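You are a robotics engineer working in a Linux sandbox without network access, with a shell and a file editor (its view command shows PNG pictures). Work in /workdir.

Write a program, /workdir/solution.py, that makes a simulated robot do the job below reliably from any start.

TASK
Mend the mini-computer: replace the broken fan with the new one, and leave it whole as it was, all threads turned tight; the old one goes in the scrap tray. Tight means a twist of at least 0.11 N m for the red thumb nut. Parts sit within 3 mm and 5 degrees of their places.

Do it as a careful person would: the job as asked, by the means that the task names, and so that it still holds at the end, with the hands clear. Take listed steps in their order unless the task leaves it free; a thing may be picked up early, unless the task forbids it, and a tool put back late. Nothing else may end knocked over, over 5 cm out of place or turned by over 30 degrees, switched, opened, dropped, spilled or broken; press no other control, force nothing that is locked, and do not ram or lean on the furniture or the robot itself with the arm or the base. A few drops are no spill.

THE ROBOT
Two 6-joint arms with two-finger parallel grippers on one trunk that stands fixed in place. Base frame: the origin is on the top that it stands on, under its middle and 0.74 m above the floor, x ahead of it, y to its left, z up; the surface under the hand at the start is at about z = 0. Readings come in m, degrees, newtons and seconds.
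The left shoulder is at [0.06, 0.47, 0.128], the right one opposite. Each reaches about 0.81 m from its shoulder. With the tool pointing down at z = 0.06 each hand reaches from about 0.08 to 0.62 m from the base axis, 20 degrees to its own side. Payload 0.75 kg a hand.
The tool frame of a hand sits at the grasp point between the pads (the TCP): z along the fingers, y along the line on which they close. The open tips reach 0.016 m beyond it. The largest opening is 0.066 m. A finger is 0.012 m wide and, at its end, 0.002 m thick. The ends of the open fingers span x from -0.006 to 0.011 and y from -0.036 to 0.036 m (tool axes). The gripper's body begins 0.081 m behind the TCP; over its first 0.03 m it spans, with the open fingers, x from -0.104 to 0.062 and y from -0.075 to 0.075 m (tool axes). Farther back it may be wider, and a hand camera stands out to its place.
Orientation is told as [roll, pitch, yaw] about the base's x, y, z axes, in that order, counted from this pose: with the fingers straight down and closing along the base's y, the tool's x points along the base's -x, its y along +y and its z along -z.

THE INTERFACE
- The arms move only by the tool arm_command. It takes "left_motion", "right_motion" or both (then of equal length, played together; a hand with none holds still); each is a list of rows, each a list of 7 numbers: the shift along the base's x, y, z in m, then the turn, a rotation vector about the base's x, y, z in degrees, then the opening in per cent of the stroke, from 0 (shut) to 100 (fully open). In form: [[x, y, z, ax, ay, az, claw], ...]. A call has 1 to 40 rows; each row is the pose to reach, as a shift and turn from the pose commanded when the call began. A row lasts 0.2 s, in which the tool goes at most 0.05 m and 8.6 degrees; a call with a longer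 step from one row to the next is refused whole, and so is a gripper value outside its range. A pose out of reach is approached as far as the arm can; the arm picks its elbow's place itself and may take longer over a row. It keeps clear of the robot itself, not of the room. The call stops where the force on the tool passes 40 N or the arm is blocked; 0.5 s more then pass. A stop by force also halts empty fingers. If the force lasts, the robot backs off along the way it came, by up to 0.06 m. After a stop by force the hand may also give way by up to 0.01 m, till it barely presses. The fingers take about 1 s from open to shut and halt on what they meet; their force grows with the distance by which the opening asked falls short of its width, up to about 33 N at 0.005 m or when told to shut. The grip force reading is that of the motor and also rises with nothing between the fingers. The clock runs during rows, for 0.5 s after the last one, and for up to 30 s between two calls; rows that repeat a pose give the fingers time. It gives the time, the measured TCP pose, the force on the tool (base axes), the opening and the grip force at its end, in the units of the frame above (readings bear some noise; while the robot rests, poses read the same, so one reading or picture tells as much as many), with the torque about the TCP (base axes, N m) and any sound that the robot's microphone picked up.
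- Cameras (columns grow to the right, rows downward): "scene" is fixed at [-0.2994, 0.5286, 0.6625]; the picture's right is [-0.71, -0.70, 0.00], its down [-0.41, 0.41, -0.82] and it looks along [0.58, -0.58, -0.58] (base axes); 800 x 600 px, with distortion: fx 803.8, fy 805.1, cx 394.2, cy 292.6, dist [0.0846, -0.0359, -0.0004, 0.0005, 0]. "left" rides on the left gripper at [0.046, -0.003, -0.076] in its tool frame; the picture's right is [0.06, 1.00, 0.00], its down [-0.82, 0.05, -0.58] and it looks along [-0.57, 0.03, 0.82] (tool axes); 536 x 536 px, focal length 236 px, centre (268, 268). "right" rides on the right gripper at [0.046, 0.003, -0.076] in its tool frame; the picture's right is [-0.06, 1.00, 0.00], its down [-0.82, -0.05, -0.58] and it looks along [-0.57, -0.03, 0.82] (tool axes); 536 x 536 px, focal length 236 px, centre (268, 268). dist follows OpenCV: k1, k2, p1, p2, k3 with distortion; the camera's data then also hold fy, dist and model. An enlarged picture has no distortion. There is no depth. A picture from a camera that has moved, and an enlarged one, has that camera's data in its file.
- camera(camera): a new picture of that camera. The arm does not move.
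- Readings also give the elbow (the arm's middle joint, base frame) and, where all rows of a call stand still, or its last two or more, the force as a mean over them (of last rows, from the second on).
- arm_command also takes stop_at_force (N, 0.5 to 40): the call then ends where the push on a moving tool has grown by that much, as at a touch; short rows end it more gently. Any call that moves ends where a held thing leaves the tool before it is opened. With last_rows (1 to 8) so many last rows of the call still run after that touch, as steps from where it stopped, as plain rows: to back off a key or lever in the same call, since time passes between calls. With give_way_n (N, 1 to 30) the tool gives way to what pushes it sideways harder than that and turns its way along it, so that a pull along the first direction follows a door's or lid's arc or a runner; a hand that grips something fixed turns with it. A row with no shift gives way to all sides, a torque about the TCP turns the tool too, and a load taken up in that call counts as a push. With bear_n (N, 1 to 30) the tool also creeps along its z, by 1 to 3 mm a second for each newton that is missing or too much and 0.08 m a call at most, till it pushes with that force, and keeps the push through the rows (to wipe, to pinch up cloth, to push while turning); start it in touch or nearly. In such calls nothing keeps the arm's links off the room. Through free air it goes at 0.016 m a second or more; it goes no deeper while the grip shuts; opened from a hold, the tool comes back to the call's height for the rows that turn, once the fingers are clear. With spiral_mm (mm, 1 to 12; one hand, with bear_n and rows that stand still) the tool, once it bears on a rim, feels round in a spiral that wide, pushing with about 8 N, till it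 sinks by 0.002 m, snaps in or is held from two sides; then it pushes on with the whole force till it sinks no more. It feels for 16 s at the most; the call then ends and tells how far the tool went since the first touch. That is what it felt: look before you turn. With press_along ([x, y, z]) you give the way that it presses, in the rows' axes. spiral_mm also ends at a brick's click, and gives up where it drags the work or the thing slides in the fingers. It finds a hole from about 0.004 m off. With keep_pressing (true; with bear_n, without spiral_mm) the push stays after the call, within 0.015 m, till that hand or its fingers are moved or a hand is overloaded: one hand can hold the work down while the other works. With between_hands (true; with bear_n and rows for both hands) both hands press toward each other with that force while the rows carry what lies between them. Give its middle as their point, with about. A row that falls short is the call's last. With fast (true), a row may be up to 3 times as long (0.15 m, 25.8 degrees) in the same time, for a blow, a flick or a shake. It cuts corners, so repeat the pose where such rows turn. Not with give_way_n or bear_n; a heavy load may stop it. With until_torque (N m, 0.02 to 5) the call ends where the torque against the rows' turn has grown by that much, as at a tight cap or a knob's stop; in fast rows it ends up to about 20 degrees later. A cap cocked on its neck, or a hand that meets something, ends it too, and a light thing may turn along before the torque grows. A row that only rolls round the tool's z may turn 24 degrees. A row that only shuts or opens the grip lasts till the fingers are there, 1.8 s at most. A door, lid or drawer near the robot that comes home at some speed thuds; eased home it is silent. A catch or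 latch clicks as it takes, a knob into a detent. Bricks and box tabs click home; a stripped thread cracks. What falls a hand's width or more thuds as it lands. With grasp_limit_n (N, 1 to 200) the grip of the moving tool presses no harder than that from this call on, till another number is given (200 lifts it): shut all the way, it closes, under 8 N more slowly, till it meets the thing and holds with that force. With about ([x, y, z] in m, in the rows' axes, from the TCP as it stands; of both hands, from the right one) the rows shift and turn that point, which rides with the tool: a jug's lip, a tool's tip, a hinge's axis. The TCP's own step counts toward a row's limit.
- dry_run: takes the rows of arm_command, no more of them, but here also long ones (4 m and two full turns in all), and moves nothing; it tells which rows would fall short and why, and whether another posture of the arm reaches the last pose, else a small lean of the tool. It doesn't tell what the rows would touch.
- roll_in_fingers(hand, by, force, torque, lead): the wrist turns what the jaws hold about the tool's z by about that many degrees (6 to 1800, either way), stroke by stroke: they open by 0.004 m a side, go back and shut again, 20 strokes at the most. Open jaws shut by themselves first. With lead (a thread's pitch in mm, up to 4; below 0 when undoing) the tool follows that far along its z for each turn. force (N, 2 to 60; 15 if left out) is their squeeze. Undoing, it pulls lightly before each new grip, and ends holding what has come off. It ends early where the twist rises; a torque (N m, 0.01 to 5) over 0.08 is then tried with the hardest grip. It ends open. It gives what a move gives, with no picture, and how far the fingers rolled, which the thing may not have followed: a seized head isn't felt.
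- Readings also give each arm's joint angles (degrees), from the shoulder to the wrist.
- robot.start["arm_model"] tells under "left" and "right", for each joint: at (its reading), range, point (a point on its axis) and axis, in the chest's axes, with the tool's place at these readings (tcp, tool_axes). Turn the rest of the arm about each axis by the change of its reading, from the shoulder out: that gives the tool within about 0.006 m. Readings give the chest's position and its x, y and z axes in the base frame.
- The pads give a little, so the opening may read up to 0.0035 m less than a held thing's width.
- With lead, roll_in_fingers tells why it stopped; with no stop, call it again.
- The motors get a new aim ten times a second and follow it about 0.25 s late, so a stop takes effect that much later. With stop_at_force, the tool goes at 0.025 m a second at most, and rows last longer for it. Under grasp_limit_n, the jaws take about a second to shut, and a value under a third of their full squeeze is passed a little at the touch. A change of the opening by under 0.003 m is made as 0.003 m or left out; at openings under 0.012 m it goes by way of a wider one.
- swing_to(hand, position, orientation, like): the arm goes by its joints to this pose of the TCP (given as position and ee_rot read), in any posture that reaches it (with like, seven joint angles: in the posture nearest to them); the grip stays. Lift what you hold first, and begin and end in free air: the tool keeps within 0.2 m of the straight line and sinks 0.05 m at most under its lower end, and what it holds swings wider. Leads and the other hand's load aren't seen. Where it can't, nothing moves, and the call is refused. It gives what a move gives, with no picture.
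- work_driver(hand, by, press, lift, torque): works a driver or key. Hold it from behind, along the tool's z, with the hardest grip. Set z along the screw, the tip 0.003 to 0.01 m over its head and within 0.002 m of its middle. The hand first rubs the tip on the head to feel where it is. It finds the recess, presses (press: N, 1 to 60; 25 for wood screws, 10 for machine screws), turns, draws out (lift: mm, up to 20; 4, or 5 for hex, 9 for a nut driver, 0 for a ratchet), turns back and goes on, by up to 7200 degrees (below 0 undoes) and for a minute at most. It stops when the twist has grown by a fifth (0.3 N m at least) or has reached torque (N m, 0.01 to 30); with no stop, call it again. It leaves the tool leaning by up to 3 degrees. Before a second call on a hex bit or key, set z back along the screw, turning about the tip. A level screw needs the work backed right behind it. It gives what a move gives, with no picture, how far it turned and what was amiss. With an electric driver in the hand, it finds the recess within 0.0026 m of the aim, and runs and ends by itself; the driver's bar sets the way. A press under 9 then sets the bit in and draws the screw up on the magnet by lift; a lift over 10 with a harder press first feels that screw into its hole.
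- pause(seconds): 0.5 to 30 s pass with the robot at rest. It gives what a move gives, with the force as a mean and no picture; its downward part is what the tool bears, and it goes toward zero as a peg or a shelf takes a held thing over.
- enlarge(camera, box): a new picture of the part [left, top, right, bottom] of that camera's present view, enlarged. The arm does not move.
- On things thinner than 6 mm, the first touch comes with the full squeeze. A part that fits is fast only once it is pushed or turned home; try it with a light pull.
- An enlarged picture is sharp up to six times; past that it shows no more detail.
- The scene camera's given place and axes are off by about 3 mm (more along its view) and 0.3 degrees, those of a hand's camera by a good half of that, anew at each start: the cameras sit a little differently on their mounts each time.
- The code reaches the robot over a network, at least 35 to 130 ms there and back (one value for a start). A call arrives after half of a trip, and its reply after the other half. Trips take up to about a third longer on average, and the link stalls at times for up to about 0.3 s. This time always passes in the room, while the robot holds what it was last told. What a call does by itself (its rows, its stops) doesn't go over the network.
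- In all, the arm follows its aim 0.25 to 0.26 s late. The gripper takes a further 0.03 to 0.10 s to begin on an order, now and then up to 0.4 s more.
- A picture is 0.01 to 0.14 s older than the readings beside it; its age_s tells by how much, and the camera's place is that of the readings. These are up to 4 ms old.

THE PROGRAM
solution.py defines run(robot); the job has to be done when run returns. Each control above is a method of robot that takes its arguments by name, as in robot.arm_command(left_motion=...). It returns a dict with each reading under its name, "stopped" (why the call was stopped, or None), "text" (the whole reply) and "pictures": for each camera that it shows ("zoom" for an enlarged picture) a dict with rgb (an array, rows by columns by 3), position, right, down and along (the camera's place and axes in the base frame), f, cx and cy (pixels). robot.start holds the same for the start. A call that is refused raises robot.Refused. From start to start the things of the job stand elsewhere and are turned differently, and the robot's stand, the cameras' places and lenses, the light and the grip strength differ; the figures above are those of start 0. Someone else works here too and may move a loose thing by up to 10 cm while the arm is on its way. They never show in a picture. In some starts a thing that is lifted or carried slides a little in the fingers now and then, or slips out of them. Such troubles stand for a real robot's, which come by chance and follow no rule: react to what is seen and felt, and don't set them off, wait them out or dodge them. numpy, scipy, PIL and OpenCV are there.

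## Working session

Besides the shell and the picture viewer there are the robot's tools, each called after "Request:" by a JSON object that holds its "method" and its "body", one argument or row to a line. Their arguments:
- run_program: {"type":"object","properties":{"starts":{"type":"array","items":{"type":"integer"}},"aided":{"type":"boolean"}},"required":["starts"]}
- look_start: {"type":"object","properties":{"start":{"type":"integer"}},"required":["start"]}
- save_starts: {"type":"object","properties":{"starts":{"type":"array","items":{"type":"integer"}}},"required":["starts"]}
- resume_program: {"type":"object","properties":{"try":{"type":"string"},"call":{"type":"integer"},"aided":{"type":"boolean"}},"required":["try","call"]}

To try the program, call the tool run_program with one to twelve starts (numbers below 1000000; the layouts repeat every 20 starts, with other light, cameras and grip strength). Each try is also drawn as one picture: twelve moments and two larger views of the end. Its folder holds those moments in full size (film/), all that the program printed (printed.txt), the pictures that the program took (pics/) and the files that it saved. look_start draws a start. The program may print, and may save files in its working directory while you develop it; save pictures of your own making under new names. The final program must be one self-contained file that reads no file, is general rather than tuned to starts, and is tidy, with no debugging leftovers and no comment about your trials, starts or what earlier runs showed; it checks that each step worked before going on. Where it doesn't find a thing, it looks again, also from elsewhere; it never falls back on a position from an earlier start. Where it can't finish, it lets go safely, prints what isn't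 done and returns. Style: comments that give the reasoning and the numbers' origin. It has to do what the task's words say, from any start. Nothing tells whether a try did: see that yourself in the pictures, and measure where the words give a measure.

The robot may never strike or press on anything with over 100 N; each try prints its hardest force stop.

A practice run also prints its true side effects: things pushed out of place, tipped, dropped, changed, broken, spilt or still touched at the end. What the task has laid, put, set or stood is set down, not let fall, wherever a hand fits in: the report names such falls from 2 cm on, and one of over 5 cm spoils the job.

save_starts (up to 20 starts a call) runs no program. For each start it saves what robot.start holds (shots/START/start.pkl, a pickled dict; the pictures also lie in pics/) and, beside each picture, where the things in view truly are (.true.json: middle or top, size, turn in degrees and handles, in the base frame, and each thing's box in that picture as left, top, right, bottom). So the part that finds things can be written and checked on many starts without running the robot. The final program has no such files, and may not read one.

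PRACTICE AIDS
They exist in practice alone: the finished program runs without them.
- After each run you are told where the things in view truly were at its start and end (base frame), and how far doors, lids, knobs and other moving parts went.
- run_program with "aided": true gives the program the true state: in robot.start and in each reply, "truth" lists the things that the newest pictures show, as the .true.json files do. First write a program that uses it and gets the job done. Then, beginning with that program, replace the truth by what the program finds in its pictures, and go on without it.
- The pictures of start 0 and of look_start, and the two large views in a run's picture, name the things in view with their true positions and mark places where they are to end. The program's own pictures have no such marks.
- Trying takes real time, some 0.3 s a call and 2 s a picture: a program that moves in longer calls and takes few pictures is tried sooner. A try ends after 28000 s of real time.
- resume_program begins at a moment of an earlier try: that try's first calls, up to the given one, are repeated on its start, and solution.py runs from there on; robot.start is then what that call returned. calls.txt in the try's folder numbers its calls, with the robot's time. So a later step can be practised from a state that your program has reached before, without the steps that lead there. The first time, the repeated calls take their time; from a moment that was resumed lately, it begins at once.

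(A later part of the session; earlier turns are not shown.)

```bash
cd /workdir; export OMP_NUM_THREADS=1 OPENBLAS_NUM_THREADS=1; cat runs/028_start212/printed.txt | head -40; python3 dev/log.py 028_start212 470 600 | cut -c1-200
```

```text
While taking off the second nut: the thumb nut isn't where it was.
While taking off the second nut: the thumb nut isn't where it was.
While fitting the new fan: the new fan slipped out of the fingers.
While fitting the new fan: a pose is out of the left arm's reach.
While clearing up: the left arm was stopped (stopped in row 12 (left hand): the force on the tool passed its limit at 40 N (the readings are from after the stop); the commanded pose is now the measured one).
While clearing up: a pose is out of the left arm's reach.
While clearing up: a pose is out of the left arm's reach.
While clearing up: a pose is out of the left arm's reach.
While clearing up: a pose is out of the left arm's reach.
While clearing up: a pose is out of the left arm's reach.
While clearing up: a pose is out of the left arm's reach.
While clearing up: a pose is out of the left arm's reach.
While clearing up: a pose is out of the left arm's reach.
While clearing up: a pose is out of the left arm's reach.
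While clearing up: a pose is out of the left arm's reach.
Not done: fitting the new fan, fitting the air duct, fitting the lid, tightening the first nut, tightening the second nut.
real 1861 s, fits 510 s
   470 fit#837 rip/approach/overlook/look CASE (317.7 98.9 0.4 y79.1 t0.1) d [-0.7, 0.4, 0.4, -0.1, 0.0, -0.4] m0.93 s0.90
471 t756 put_aside/take/grip/approach l 3 (320.6 101.0 79.7 y-10.8 t2.4) F [0, 0, 2] Tz -0.03 w66.0   
   472 fit#841 take/grip/approach/look CASE (318.0 98.6 -0.0 y79.7 t0.2) d [0.2, -0.4, -0.0, 0.1, -0.2, 0.6] m0.79 s0.69
473 t758 put_aside/take/grip/settle l 1 (319.9 100.6 70.0 y-10.5 t2.6) F [0, 0, 2] Tz -0.01 w66.0   
474 t758 put_aside/take/grip/settle l 1 (322.0 98.7 74.8 y-10.0 t2.5) F [1, -1, -4] Tz 0.03 w66.0   
475 t759 put_aside/take/grip/settle l 1 (321.9 98.4 71.9 y-10.3 t2.6) F [1, -1, 1] Tz 0.01 w66.0   
476 t760 put_aside/take/grip/settle l 2 (321.3 98.0 58.3 y-10.2 t2.6) F [0, 0, 2] Tz -0.02 w66.0   
477 t761 put_aside/take/grip/relax l 1 (321.5 98.1 58.2 y-10.3 t2.5) F [-1, 1, -1] Tz -0.01 w66.0   
478 t763 take/grip/shut_on/set_fingers l 1 (321.6 98.0 58.4 y-10.5 t2.5) F [-2, 2, 0] Tz -0.02 w45.9   
479 t764 remove/put_aside/take/lift l 3 (322.3 96.8 65.6 y-10.6 t2.5) F [0, -1, -3] Tz -0.01 w45.9   
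480 t765 remove/put_aside/take/lift l 2 (321.7 97.8 77.6 y-10.6 t2.6) F [1, 0, -4] Tz 0.03 w45.9   
   481 fit#858 ake/lift/view/inspect_load DUCT (318.6 98.4 51.4 y79.5 t0.4) d [0.8, -0.2, 0.1, -0.1, 0.1, -0.1] m0.83 s0.82
   481 fit#859 _aside/take/lift/<genexpr> CASE (317.8 98.4 -0.5 y79.7 t0.1) d [0.0, -0.1, -0.5, 0.1, -0.1, -0.0] m0.78 s0.56
   481 fit#860 _aside/take/lift/<genexpr> CASE (306.8 94.1 9.4 y79.8 t0.3) d [-11.0, -4.5, -2.6, 0.2, -0.2, 0.1] m0.61 s0.38
482 t768 remove/put_aside/set_down/travel l 3 (320.4 100.2 160.0 y-10.1 t2.4) F [1, -1, -2] Tz 0.02 w45.9   
483 t770 remove/put_aside/set_down/travel l 11 (461.1 390.1 159.9 y-10.6 t2.0) F [6, -1, 1] Tz 0.02 w45.9   
484 t772 remove/put_aside/set_down/travel l 4 (457.4 387.9 43.3 y-11.0 t2.0) F [0, 0, 2] Tz 0.04 w45.9   
   485 fit#868 set_down/view/inspect_load DUCT (454.4 388.5 19.0 y79.1 t0.3) d [0.0, -0.0, -0.1, -0.0, 0.1, -0.0] m0.74 s0.82
486 t773 remove/put_aside/set_down l 1 (457.4 389.7 37.5 y-10.7 t2.1) F [0, 0, 2] Tz -0.03 w45.9   
487 t774 remove/put_aside/set_down/lower l 1 (459.9 389.5 34.9 y-10.3 t2.2) F [-4, 1, 0] Tz 0.01 w45.9   
488 t775 remove/put_aside/set_down/lower l 1 (457.9 389.9 30.2 y-10.5 t2.0) F [-1, 0, 3] Tz 0.00 w45.9   
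489 t776 remove/put_aside/set_down/lower l 1 (457.2 389.9 28.1 y-10.5 t2.0) F [1, 0, 2] Tz 0.01 w45.9   
490 t776 remove/put_aside/set_down/lower l 1 (457.9 389.8 26.2 y-10.5 t2.0) F [-3, 0, 1] Tz -0.05 w45.9   
491 t777 remove/put_aside/set_down/lower l 1 (459.2 389.5 24.8 y-10.7 t2.2) F [2, 1, 8] Tz 0.02 w45.9   
492 t778 put_aside/set_down/let_go/relax l 1 (459.2 389.5 25.0 y-10.7 t2.2) F [0, 1, 0] Tz -0.01 w45.9   
493 t780 _aside/set_down/let_go/set_fingers l 1 (459.5 389.5 25.3 y-10.7 t2.2) F [-1, 0, -2] Tz 0.01 w61.7   
494 t781 remove/put_aside/set_down/let_go l 3 (459.7 389.1 58.3 y-10.8 t2.5) F [1, 0, -4] Tz 0.01 w61.7   
   495 fit#887 ve/put_aside/set_down/look DUCT (456.6 389.5 0.4 y79.4 t0.0) d [0.1, -0.5, 0.4, -0.0, 0.0, 0.0] m0.79 s1.00
   495 NOTE scrap/make_ready choose broken fan sq1 -> 15.00 left (0.1 s)
496 t783 _s/survey/go_home/travel l 5 (460.0 389.3 189.5 y-11.1 t2.6) F [1, -1, -3] Tz 0.01 w61.7   
497 t785 _s/survey/go_home/travel l 6 (296.4 425.6 253.0 y0.1 t2.3) F [2, 0, 0] Tz 0.02 w61.7   
   500 NOTE scrap/make_ready/put_aside choose broken fan sq1 -> 0.17 left (0.2 s)
501 t788 take/grip/approach/set_fingers l 1 (294.9 425.9 252.4 y0.4 t2.2) F [2, 0, 1] Tz 0.02 w65.7   
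502 t791 grip/approach/overlook/travel l 12 (327.6 91.8 182.9 y-10.3 t2.4) F [-4, 4, -2] Tz -0.01 w65.7   
503 t792 grip/approach/overlook/travel l 2 (327.0 97.3 146.8 y-10.2 t2.3) F [6, -6, 1] Tz 0.00 w65.7   
   504 fit#904 rip/approach/overlook/look CASE (317.1 98.8 0.0 y79.2 t0.1) d [-0.7, 0.3, 0.0, -0.0, 0.1, -0.5] m0.91 s0.87
505 t793 put_aside/take/grip/approach l 3 (318.3 99.9 71.0 y-10.9 t2.2) F [1, -1, 2] Tz -0.01 w65.7   
   506 fit#908 take/grip/approach/look CASE (317.7 98.8 -0.3 y79.6 t0.4) d [0.3, 0.0, -0.3, 0.4, -0.0, 0.4] m0.78 s0.68
507 t795 put_aside/take/grip/settle l 1 (319.0 99.4 63.1 y-10.2 t2.1) F [-4, 4, 1] Tz 0.01 w65.7   
508 t796 put_aside/take/grip/settle l 2 (320.2 97.5 48.9 y-10.2 t2.3) F [0, 0, 2] Tz 0.01 w65.7   
509 t797 put_aside/take/grip/relax l 1 (320.2 97.5 48.9 y-10.3 t2.3) F [-2, 3, -1] Tz 0.02 w65.7   
510 t798 take/grip/shut_on/set_fingers l 1 (320.7 98.2 49.0 y-10.2 t2.3) F [-2, 2, 0] Tz -0.01 w48.7   
511 t799 make_ready/put_aside/take/lift l 3 (322.6 95.8 58.1 y-10.2 t2.4) F [2, -3, -3] Tz 0.00 w48.7  pop 
512 t800 make_ready/put_aside/take/lift l 2 (322.5 96.0 68.9 y-10.3 t2.2) F [1, -2, -4] Tz -0.01 w48.7   
   513 fit#921 ake/lift/view/inspect_load OLD_FAN (320.1 96.4 44.0 y79.7 t0.3) d [0.6, -0.1, 0.1, -0.1, 0.0, 0.2] m0.97 s0.92
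   513 fit#922 _aside/take/lift/<genexpr> CASE (317.6 97.8 -0.3 y79.7 t0.3) d [-0.1, -0.6, -0.3, -0.2, -0.2, 0.0] m0.81 s0.46
   513 fit#923 _aside/take/lift/<genexpr> CASE (306.0 92.4 9.8 y80.7 t1.2) d [-11.6, -6.0, -2.2, 0.8, 0.9, 1.0] m0.64 s0.34
514 t802 ke_ready/put_aside/set_down/travel l 1 (322.9 96.2 92.1 y-10.3 t2.2) F [0, -2, -4] Tz 0.03 w48.7   
515 t805 ke_ready/put_aside/set_down/travel l 10 (109.9 -68.1 89.1 y-55.6 t2.5) F [0, 9, -2] Tz 0.00 w48.7   
516 t806 ke_ready/put_aside/set_down/travel l 2 (112.2 -71.3 40.3 y-55.5 t2.4) F [-2, 0, 2] Tz -0.03 w48.7   
   517 fit#931 set_down/view/inspect_load OLD_FAN (110.9 -69.3 16.0 y34.5 t0.1) d [0.0, -0.0, -0.1, 0.0, -0.1, 0.0] m1.00 s0.92
518 t807 crap/make_ready/put_aside/set_down l 1 (111.3 -74.0 34.7 y-55.3 t2.7) F [-2, 8, 1] Tz -0.03 w48.7   
519 t808 ake_ready/put_aside/set_down/lower l 1 (111.8 -74.2 35.2 y-55.3 t2.6) F [0, -1, -3] Tz 0.01 w48.7   
520 t809 ake_ready/put_aside/set_down/lower l 1 (111.9 -74.2 35.5 y-55.3 t2.6) F [-1, -1, -2] Tz -0.02 w48.7   
521 t810 put_aside/set_down/let_go/relax l 1 (113.1 -76.4 38.5 y-55.3 t2.5) F [0, 4, -2] Tz 0.01 w48.7   
522 t810 _aside/set_down/let_go/set_fingers l 1 (113.3 -77.6 40.8 y-55.1 t2.6) F [0, 7, 0] Tz -0.01 w64.8   
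523 t812 ke_ready/put_aside/set_down/let_go l 3 (114.0 -79.6 71.8 y-54.8 t2.8) F [0, -3, -3] Tz -0.01 w64.8   
   524 fit#944 _aside/set_down/look/level CASE (317.6 98.4 0.0 y79.6 t0.0) d [0.0, 0.0, 0.0, 0.0, 0.0, 0.0] m0.00 s0.00
   524 fit#945 _aside/set_down/look/level TRAY (333.1 -127.2 -3.5 y10.1 t1.1) d [9.1, 6.1, -3.5, -0.7, -0.8, 2.6] m1.00 s0.34
   524 fit#946 dy/put_aside/set_down/look OLD_FAN (111.3 -74.5 1.6 y34.6 t0.0) d [0.8, -2.4, 1.6, 0.0, -0.0, -0.2] m0.94 s1.00
   524 NOTE scrap/make_ready choose broken fan sq0 -> 0.72 right (0.6 s)
525 t814 approach/clear_for/go_home/travel l 1 (114.8 -81.1 86.8 y-54.7 t2.9) F [0, -2, -2] Tz 0.02 w64.8   
526 t815 approach/clear_for/go_home/travel l 5 (108.0 -9.8 201.7 y-54.4 t3.3) F [2, -8, 3] Tz 0.02 w64.8   
527 t819 approach/clear_for/go_home/travel l 16 (298.3 426.7 257.0 y-0.2 t2.4) F [4, 0, 2] Tz 0.03 w64.8   
528 t820 take/grip/approach/set_fingers r 1 (294.9 -424.5 265.1 y-0.1 t4.2) F [-1, 1, -1] Tz -0.04 w65.7   
529 t825 take/grip/approach/travel r 19 (114.1 -76.4 191.4 y-55.4 t3.3) F [-1, -5, -2] Tz -0.01 w65.7   
530 t826 take/grip/approach/travel r 1 (113.1 -76.9 200.7 y-55.5 t3.8) F [-1, 1, -3] Tz 0.03 w65.7   
531 t827 take/grip/approach/travel r 4 (111.2 -74.6 83.7 y-55.7 t4.1) F [0, 0, 2] Tz 0.01 w65.7   
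   532 fit#962 grip/approach/look/level CASE (317.6 98.4 0.0 y79.6 t0.0) d [0.0, 0.0, 0.0, 0.0, 0.0, 0.0] m0.00 s0.00
   532 fit#963 grip/approach/look/level TRAY (322.6 -143.5 1.0 y7.9 t2.6) d [-1.4, -10.3, 1.0, -0.8, -2.4, 0.4] m1.00 s0.39
   532 fit#964 take/grip/approach/look OLD_FAN (115.7 -83.5 -5.1 y30.2 t0.0) d [4.3, -9.0, -5.1, -0.0, -0.0, -4.4] m0.78 s1.00
533 t829 scrap/take/grip/approach r 2 (116.9 -83.8 49.8 y-59.8 t3.3) F [1, 1, 2] Tz 0.05 w65.7   
   534 fit#968 grip/approach/look/level CASE (317.6 98.4 0.0 y79.6 t0.0) d [0.0, 0.0, 0.0, 0.0, 0.0, 0.0] m0.00 s0.00
   534 fit#969 grip/approach/look/level TRAY (329.4 -153.2 0.4 y10.6 t0.5) d [5.4, -20.0, 0.4, 0.4, -0.3, 3.1] m0.54 s0.40
   534 fit#970 take/grip/approach/look OLD_FAN (116.5 -81.5 -0.3 y30.0 t0.1) d [0.8, 1.9, -0.3, -0.1, -0.0, -0.2] m0.84 s1.00
535 t831 scrap/take/grip/settle r 1 (118.6 -84.1 42.8 y-60.1 t3.5) F [0, 1, 4] Tz 0.05 w65.7   
536 t832 scrap/take/grip/settle r 2 (118.7 -83.7 27.6 y-60.3 t3.5) F [0, 1, 2] Tz 0.03 w65.7   
537 t833 scrap/take/grip/relax r 1 (118.5 -84.0 27.4 y-60.3 t3.4) F [-1, -3, -2] Tz -0.01 w65.7   
538 t834 take/grip/shut_on/set_fingers r 1 (118.6 -84.0 27.6 y-60.3 t3.4) F [-1, -3, 0] Tz -0.01 w48.7   
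539 t836 scrap/take/lift r 3 (118.8 -85.5 33.7 y-60.3 t3.4) F [0, 0, -4] Tz -0.05 w48.7   
540 t837 scrap/take/lift r 2 (118.9 -86.2 45.3 y-60.3 t3.4) F [0, 0, -4] Tz -0.02 w48.7   
   541 fit#983 ake/lift/view/inspect_load OLD_FAN (117.2 -83.5 16.7 y29.6 t1.4) d [-0.1, 0.0, -1.0, -1.1, -0.4, -0.3] m0.93 s0.95
542 t838 scrap/travel r 1 (118.6 -87.8 68.2 y-60.2 t3.5) F [0, 1, -4] Tz 0.00 w48.7   
543 t844 scrap/travel r 27 (325.7 -130.8 88.0 y97.5 t2.8) F [-3, -4, -1] Tz -0.07 w48.7   
   544 fit#989 rap/look/view/inspect_load OLD_FAN (326.2 -134.4 53.8 y-172.8 t0.7) d [0.0, 0.2, -0.3, 0.6, -0.5, -0.2] m0.93 s0.96
   544 fit#990 scrap/look TRAY (327.5 -133.2 -7.0 y6.4 t1.2) d [3.5, 0.1, -7.0, -1.2, 0.2, -1.1] m1.00 s0.57
545 t846 scrap/set_down/travel r 2 (325.1 -130.7 51.1 y97.1 t3.2) F [0, 1, 2] Tz -0.02 w48.7   
   546 fit#994 set_down/view/inspect_load OLD_FAN (325.2 -134.4 24.0 y-173.3 t0.5) d [0.0, 0.1, 0.0, 0.5, -0.1, -0.0] m0.93 s0.95
547 t847 scrap/set_down r 2 (327.5 -126.5 37.2 y97.0 t2.9) F [-3, -5, 0] Tz 0.00 w48.7   
548 t848 scrap/set_down/lower r 1 (329.3 -127.0 33.4 y96.6 t2.9) F [-1, -1, 2] Tz -0.02 w48.7   
549 t848 scrap/set_down/lower r 1 (329.0 -127.3 31.3 y96.8 t3.0) F [1, 0, 7] Tz 0.01 w48.7   
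550 t849 scrap/set_down/lower r 1 (329.1 -126.7 30.7 y96.9 t2.9) F [0, -1, 14] Tz 0.06 w48.7   
551 t850 scrap/set_down/let_go/relax r 1 (329.2 -126.6 31.0 y96.8 t2.9) F [-3, -4, -1] Tz 0.00 w48.7   
552 t851 scrap/set_down/let_go/set_fingers r 1 (329.2 -126.1 31.0 y96.8 t2.9) F [-1, -1, 0] Tz 0.02 w64.8   
553 t852 scrap/set_down/let_go r 3 (328.9 -124.6 57.4 y96.8 t3.1) F [0, 0, -4] Tz -0.02 w64.8   
   554 fit#1009 scrap/set_down/look OLD_FAN (328.6 -130.9 3.8 y-173.4 t0.0) d [-0.6, -0.4, -0.2, -0.0, 0.0, 0.1] m0.90 s1.00
   554 NOTE fit/fetch/make_ready choose new fan sq1 -> 0.04 left (0.2 s)
555 t855 fetch/clear_for/go_home/travel r 5 (328.6 -125.6 192.0 y96.8 t3.1) F [0, 0, -3] Tz -0.01 w64.8   
556 t856 fetch/clear_for/go_home/travel r 1 (329.5 -124.6 192.9 y96.7 t3.0) F [-4, -6, -3] Tz -0.02 w64.8   
557 t861 fetch/clear_for/go_home/travel r 22 (300.8 -423.1 258.4 y-0.2 t3.1) F [4, 1, 2] Tz -0.01 w64.8   
558 t862 fit/fetch/set_fingers l 1 (295.3 427.4 256.3 y-0.2 t2.4) F [1, 1, 0] Tz -0.01 w64.8   
559 t865 fit/fetch/overlook/travel l 12 (321.8 94.3 176.5 y-10.7 t2.4) F [-3, 5, -1] Tz -0.02 w64.8   
560 t866 fit/fetch/overlook/travel l 1 (327.6 97.8 152.6 y-10.0 t2.1) F [4, -6, 0] Tz 0.00 w64.8   
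   561 fit#1023 fit/fetch/overlook/look CASE (317.7 97.9 0.1 y79.1 t0.3) d [0.1, -0.5, 0.1, -0.3, 0.0, -0.5] m0.95 s0.88
562 t867 take/grip/approach/set_fingers l 1 (327.4 97.9 152.8 y-10.0 t2.2) F [4, -6, 1] Tz 0.02 w64.8   
563 t869 take/grip/approach/travel l 7 (156.6 2.4 74.5 y-32.3 t2.8) F [0, 2, 1] Tz -0.01 w64.8   
   564 fit#1028 grip/approach/look/level CASE (340.5 92.7 -0.4 y73.4 t0.1) d [22.7, -6.0, -0.4, -0.0, 0.0, -5.7] m0.39 s0.08
   564 fit#1029 grip/approach/look/level TRAY (327.6 -120.7 1.9 y12.0 t0.2) d [-0.2, 10.8, 1.9, 0.1, 0.1, 5.6] m0.95 s1.00
   564 fit#1030 take/grip/approach/look NEW_FAN (155.6 1.1 -1.9 y-31.2 t0.0) d [-1.1, -4.4, -1.9, 0.0, -0.0, 1.2] m0.94 s1.00
565 t871 fetch/take/grip/approach l 1 (157.7 -0.6 48.8 y-31.0 t2.6) F [1, 0, 2] Tz 0.02 w64.8   
   566 fit#1034 take/grip/approach/look NEW_FAN (155.5 1.2 -0.8 y-31.1 t0.0) d [-0.1, 0.1, -0.8, 0.0, -0.0, 0.1] m0.94 s1.00
567 t872 fetch/take/grip/settle l 1 (158.0 -0.8 41.1 y-31.1 t2.7) F [0, -1, 1] Tz -0.05 w64.8   
568 t873 fetch/take/grip/settle l 2 (157.9 -0.1 25.1 y-31.0 t2.7) F [1, 0, 2] Tz 0.02 w64.8   
569 t874 fetch/take/grip/relax l 1 (158.2 -0.6 26.0 y-31.1 t2.7) F [-1, 3, 0] Tz 0.01 w64.8   
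570 t876 take/grip/shut_on/set_fingers l 1 (158.9 -0.7 26.5 y-31.1 t2.8) F [-1, 3, 0] Tz -0.01 w48.7   
571 t877 fit/fetch/take/lift l 3 (160.1 -5.2 35.5 y-31.3 t2.9) F [0, -1, -4] Tz 0.04 w48.7   
572 t878 fit/fetch/take/lift l 2 (160.3 -5.5 49.1 y-31.4 t3.0) F [1, -3, -4] Tz -0.01 w48.7   
   573 fit#1047 ake/lift/view/inspect_load NEW_FAN (157.4 -4.0 22.7 y-31.3 t1.2) d [0.3, -0.2, 0.2, -0.1, -0.2, 0.1] m0.95 s0.94
574 t879 fit/enter/travel l 2 (161.6 -6.6 82.1 y-31.4 t2.8) F [0, -1, -3] Tz 0.06 w48.7   
575 t882 fit/enter/travel l 7 (288.9 66.4 89.1 y-16.2 t2.7) F [0, -2, 1] Tz -0.02 w0.0 stopped in row 6 (left hand): the held thing left the tool; the commanded pose is now the measured one  
   575 MISHAP fit/enter/travel/__init__ ('the new fan slipped out of the fingers',)
576 t882 recover/empty_hand/let_go/relax l 1 (288.9 66.4 89.0 y-16.2 t2.7) F [1, -2, -1] Tz 0.00 w0.0   
577 t884 over/empty_hand/let_go/set_fingers l 1 (288.9 66.4 89.0 y-16.2 t2.7) F [1, -2, 0] Tz 0.00 w16.1   
578 t885 recover/empty_hand/let_go l 4 (289.2 66.0 118.5 y-16.3 t2.6) F [1, -1, -4] Tz 0.03 w16.1   
579 t886 survey/go_home/travel/get_in_step l swing_to (289.4 65.5 117.8 y-16.3 t2.6) F [3, -6, 0] Tz 0.01 w16.1   
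580 t887 _s/survey/go_home/travel l 3 (290.1 64.7 194.4 y-16.3 t2.8) F [0, -2, -2] Tz 0.00 w16.1   
581 t890 _s/survey/go_home/travel l 13 (295.3 423.5 251.6 y-0.0 t2.6) F [4, -1, 2] Tz 0.02 w16.1   
585 t892 _s/survey/hunt/set_fingers l 1 (293.6 424.6 251.7 y-0.0 t2.4) F [3, -1, 2] Tz 0.01 w66.0   
586 t896 _s/survey/hunt/travel l 13 (248.4 45.3 180.3 y-79.8 t2.5) F [-2, 5, -1] Tz 0.01 w66.0   
587 t896 _s/survey/hunt/travel l 1 (248.0 45.1 160.9 y-80.1 t2.5) F [4, -6, 1] Tz -0.01 w66.0   
   588 fit#1071 _s/survey/hunt/level CASE (316.9 99.6 -0.2 y79.0 t0.5) d [-1.0, 0.9, -0.2, -0.2, -0.4, -0.1] m0.95 s0.56
   589 fit#1073 _s/survey/hunt/ASKEW FALLEN_NEW_FAN (322.8 102.8 -0.1 y156.7 t76.2) d [76.0, 57.8, -30.1, -3.9, 101.0, 126.2] m0.17 s0.75
   589 fit#1074 _s/survey/hunt/ASKEW EDGE_NEW_FAN (247.9 95.6 10.3 y80.5 t87.6) d [1.2, 50.6, -19.7, 73.1, 58.8, 63.2] m0.35 s1.00
   589 NOTE _s/survey/hunt/<genexpr> support FALLEN_NEW_FAN_SHAPE tilt 3 [0.36]
590 t922 _s/survey/hunt/travel l 5 (227.6 163.7 168.3 y-79.9 t2.9) F [2, -4, 1] Tz -0.02 w66.0   
   591 fit#1079 _s/survey/hunt/level CASE (318.0 100.0 -0.8 y79.2 t0.1) d [2.3, -0.3, -0.8, -0.0, 0.1, 0.2] m0.92 s0.81
   592 fit#1081 _s/survey/hunt/ASKEW FALLEN_NEW_FAN (184.3 -16.5 11.4 y-150.0 t0.2) d [-62.5, -61.5, -18.6, -142.2, 110.2, -0.3] m0.91 s1.00
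   592 fit#1082 _s/survey/hunt/ASKEW EDGE_NEW_FAN (343.1 8.3 -2.6 y167.9 t85.0) d [96.4, -36.7, -32.6, 2.7, 127.0, 115.8] m0.56 s1.00
   592 NOTE _s/survey/hunt/<genexpr> support FALLEN_NEW_FAN_SHAPE tilt 3 [0.36 0.35]
   592 NOTE _s/survey/hunt/<genexpr> support FALLEN_NEW_FAN_SHAPE tilt 180 [1.26 1.25]
593 t953 _s/survey/go_home/travel l 1 (226.5 166.1 194.9 y-79.9 t2.9) F [1, -1, -3] Tz -0.03 w66.0   
594 t956 _s/survey/go_home/travel l 10 (298.0 421.2 252.4 y-0.2 t2.2) F [3, -1, 1] Tz 0.01 w66.0   
   597 NOTE fit/fetch/make_ready/put_aside choose new fan sq0 -> 9.79 left (7.1 s)
598 t965 take/grip/approach/set_fingers l 1 (296.6 422.0 252.3 y0.3 t2.1) F [3, 0, 1] Tz 0.01 w62.0   
599 t974 take/grip/approach/travel l 24 (171.7 39.7 184.7 y105.8 t53.4) F [0, 1, 2] Tz 0.00 w62.0   
600 t975 take/grip/approach/travel l 3 (167.7 43.8 98.9 y105.3 t42.4) F [-1, 0, 1] Tz 0.07 w62.0   
```

```bash
cd /workdir; cat dev/log.py; cat dev/fits.py; cat dev/hook.py; ls runs/028_start212
```

```text
"""log.py run [from [to]] [-v]: prints a run's log"""
import sys;sys.path.insert(0,'/workdir/dev')
from util import *
load_src(globals(),'25');G=globals()
def load(run): return pickle.load(open(f'/workdir/runs/{run}/log.pkl','rb'))
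def short(w): return '/'.join(w.split('/')[-4:])
def P(T): return '(%.1f %.1f %.1f y%.1f t%.1f)'%(*(T[:3,3]*1e3),yaw_of(T),min(tilt_of(T),180-tilt_of(T)))
if __name__=='__main__':
    a=[x for x in sys.argv[1:] if x[0]!='-'];L=load(a[0]);lo=int(a[1]) if len(a)>1 else 0;hi=int(a[2]) if len(a)>2 else 10**6;n=0;last=None
    brief='-b' in sys.argv;fits='-f' in sys.argv
    for i,e in enumerate(L):
        if e['kind']=='call': n=e['n']
        if not lo<=n<=hi: continue
        if e['kind']=='call':
            top=e['where'].split('/')[0];r=e['r']
            if brief or fits:
                w='/'.join(e['where'].split('/')[:2])
                if brief and w!=last and not w.startswith(('unscrew/turn','unscrew/centre','screw_on/turn','screw_on/centre')): print(n,'t%.0f'%r.get('time_s',0),w)
                last=w
                if r.get('stopped') and 'until_torque' not in e['args']: print(n,'STOP',r['stopped'])
                continue
            if e['control'] in('camera','enlarge'): continue
            h=e['args'].get('hand') or ('left' if 'left_motion' in e['args'] else 'right');T=readpose(G,r,h);rows=e['args'].get(h+'_motion')
            print(n,'t%.0f'%r['time_s'],short(e['where'])[-34:],h[0],len(rows) if rows else e['control'],P(T@FINGERS_DOWN),'F',np.round(r[h+'_ft_force']).astype(int).tolist(),'Tz %.2f'%r[h+'_torque'][2],'w%.1f'%(r[h+'_grip_width']*1e3),r['stopped'] or '',r.get('heard') or '',e['text'] if '-v' in sys.argv else '')
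        elif e['kind']=='fit' and not brief:
            d=gap(e['guess'],e['pose']);print('  ',n,'fit#%d'%i,short(e['where'])[-26:],e['shape'][:-6],P(e['pose']),'d',np.round(d*[1e3,1e3,1e3,1,1,1],1).tolist(),'m%.2f s%.2f'%(e['match'],e['shown']))
        elif e['kind']=='note': print('  ',n,'NOTE',short(e['where']),e['text'])
        elif e['kind'] in('mishap','refused'): print('  ',n,e['kind'].upper(),e['where'],e['why'][:200])
"""fits.py run cols size fit-indices...: draws fits"""
import sys;sys.path.insert(0,'/workdir/dev')
from log import *
def picfile(run,L,i):
    fs=sorted([f for f in glob.glob(f'/workdir/runs/{run}'+'/pics/*.png') if not f.split('/')[-1].startswith('000_')],key=lambda f:int(f.split('/')[-1].split('_')[0]))
    return fs[sum('pic' in x and x['kind']=='call' for x in L[:i])]
def getview(run,L,e):
    c=L[e['pic']];f=picfile(run,L,e['pic'])
    v=View(dict(c['pic'],rgb=cv2.imread(f)[:,:,::-1].copy()),e['cam']);v.hidden=cv2.imdecode(e['hidden'],0);return v,c['n']
if __name__=='__main__':
    run=sys.argv[1];L=load(run);ims=[];sz=int(sys.argv[3]);crop='-c' in sys.argv
    for i in [x for x in sys.argv[4:] if x[0]!='-']:
        e=L[int(i)];v,n=getview(run,L,e);E=G[e['shape']].edges
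        k=2 if crop else 1
        im=draw(G,v,[(E,e['pose'])],k)
        if crop:
            uv=v.crossing(E,e['pose'])[1]*k;c=(uv.max(0)+uv.min(0))/2;h=int(max((uv.max(0)-uv.min(0)).max()*.65,80));im=cv2.getRectSubPix(im,(2*h,2*h),tuple(map(float,c)))
        im=cv2.resize(im,(sz,int(sz*im.shape[0]/im.shape[1])),interpolation=cv2.INTER_AREA);cv2.putText(im,f"#{i} n{n} m{e['match']:.2f}",(4,14),0,.45,(0,255,255));ims.append(im)
    sheet(G,ims,int(sys.argv[2]))
# ---- development hook (not part of the program)
import pickle,time,sys,traceback
np.set_printoptions(precision=2,suppress=True,linewidth=200)
NEW_FAN_SHAPE,FALLEN_NEW_FAN_SHAPE,EDGE_NEW_FAN_SHAPE=NEW_FAN_SHAPES
OLD_FAN_SHAPE,FALLEN_OLD_FAN_SHAPE,EDGE_OLD_FAN_SHAPE=OLD_FAN_SHAPES
STANDING_NUT_SHAPE,FLIPPED_NUT_SHAPE,LYING_NUT_SHAPE=FALLEN_NUT_SHAPES
LOG=[];_call=Link.call;_locate=locate;_run=run;_T0=time.time();_state=dict(n=0)
def _where():
    f=sys._getframe(2);n=[]
    while f and f.f_code.co_name!='run':
        if f.f_code.co_name not in('<lambda>','send','drive','go','call','<listcomp>','_w'): n.append(f.f_code.co_name)
        f=f.f_back
    return '/'.join(n[::-1])
def _c(self,control,**k):
    _state['link']=self;_state['n']+=1
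    try: r=_call(self,control,**k)
    except Exception as e:
        LOG.append(dict(kind='refused',control=control,args=k,where=_where(),why=str(e)));raise
    e=dict(kind='call',n=_state['n'],control=control,args=k,where=_where(),real=time.time()-_T0,r={a:b for a,b in r.items() if a not in('pictures','text','truth')},truth=r.get('truth'),
        text=[l for l in r.get('text','').split('\n') if not l.startswith(('left','right','chest','time','truth'))])
    if 'job' in _state: e['arms']={a.side:dict(command=a.command.copy(),lag=a.lag.copy(),error=a.error.value.copy(),grip=a.grip.copy(),load=a.load and a.load.name) for a in _state['job'].arms}
    for p in r.get('pictures',{}).values():
        p['id']=len(LOG);e['pic']={a:b for a,b in p.items() if a!='rgb'}
    LOG.append(e);return r
Link.call=_c
def locate(view,shape,guess,doubt):
    t=time.time();f=_locate(view,shape,guess,doubt)
    if 'support' in _where(): return f
    LOG.append(dict(kind='fit',where=_where(),pic=view.data.get('id'),cam=view.pose.copy(),hidden=cv2.imencode('.png',view.hidden)[1],shape=[k for k,v in globals().items() if v is shape][0],guess=guess.copy(),doubt=np.array(doubt),pose=f.pose.copy(),match=f.match,shown=f.shown,spread=f.spread,t=time.time()-t))
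    return f
_la=locate_askew
def locate_askew(view,shape,point,radius):
    t=time.time();n=len(LOG);f=_la(view,shape,point,radius);del LOG[n:]
    C=_state['job'].case.pose if _where().endswith('hunt') else np.eye(4);point=apply(C,point)
    LOG.append(dict(kind='fit',askew=(point,radius),where=_where()+'/ASKEW',pic=view.data.get('id'),cam=C@view.pose,hidden=cv2.imencode('.png',view.hidden)[1],shape=[k for k,v in globals().items() if v is shape][0],guess=pose(point),doubt=None,pose=C@f.pose,match=f.match,shown=f.shown,spread=f.spread,t=time.time()-t))
    return f
_su=support
def support(views,shape,T):
    r=_su(views,shape,T);LOG.append(dict(kind='note',where=_where(),text='support %s tilt %.0f %s'%([k for k,v in globals().items() if v is shape][0],tilt_of(r[1]),r[0])));return r
_ch=Handling.choose
def _c2(self,part,goals_of,square):
    t=time.time();r=_ch(self,part,goals_of,square);LOG.append(dict(kind='note',where=_where(),text='choose %s sq%d -> %.2f %s (%.1f s)'%(part.name,square,r[0],r[1] and r[1].side,time.time()-t)));return r
Handling.choose=_c2
_drive=Mover.drive
def _w(self,q,*a,**k):
    q0,lag=self.joints,self.lag.copy();r=_drive(self,q,*a,**k)
    LOG.append(dict(kind='drive',side=self.side,where=_where(),q0=q0,q=q,q1=self.joints,lag=lag,T0=self.chain.forward(q0),T=self.chain.forward(q),T1=self.read,free=k.get('free',True)));return r
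Mover.drive=_w
_init=Repair.__init__
def _i(self,robot): _init(self,robot);_state['job']=self;LOG.append(dict(kind='init',mount={a.side:a.mount for a in self.arms},start={k:v for k,v in robot.start.items() if k!='pictures'}))
Repair.__init__=_i
_mi=Mishap.__init__
def _m(self,*a): _mi(self,*a);LOG.append(dict(kind='mishap',why=str(a),where=_where()))
Mishap.__init__=_m
_sv=Sight.survey
def _s(self): _sv(self);LOG.append(dict(kind='map',bare=np.packbits(self.bare),strange=np.packbits(self.strange>0),poses={t.name+str(i):t.pose.copy() for i,t in enumerate(self.things)}))
Sight.survey=_s
def run(robot):
    try: _run(robot)
    finally:
        pickle.dump(LOG,open('log.pkl','wb'));print('real %.0f s, fits %.0f s'%(time.time()-_T0,sum(e['t'] for e in LOG if e['kind']=='fit')))
calls.txt
film
film.png
log.pkl
pics
printed.txt
solution.py
```

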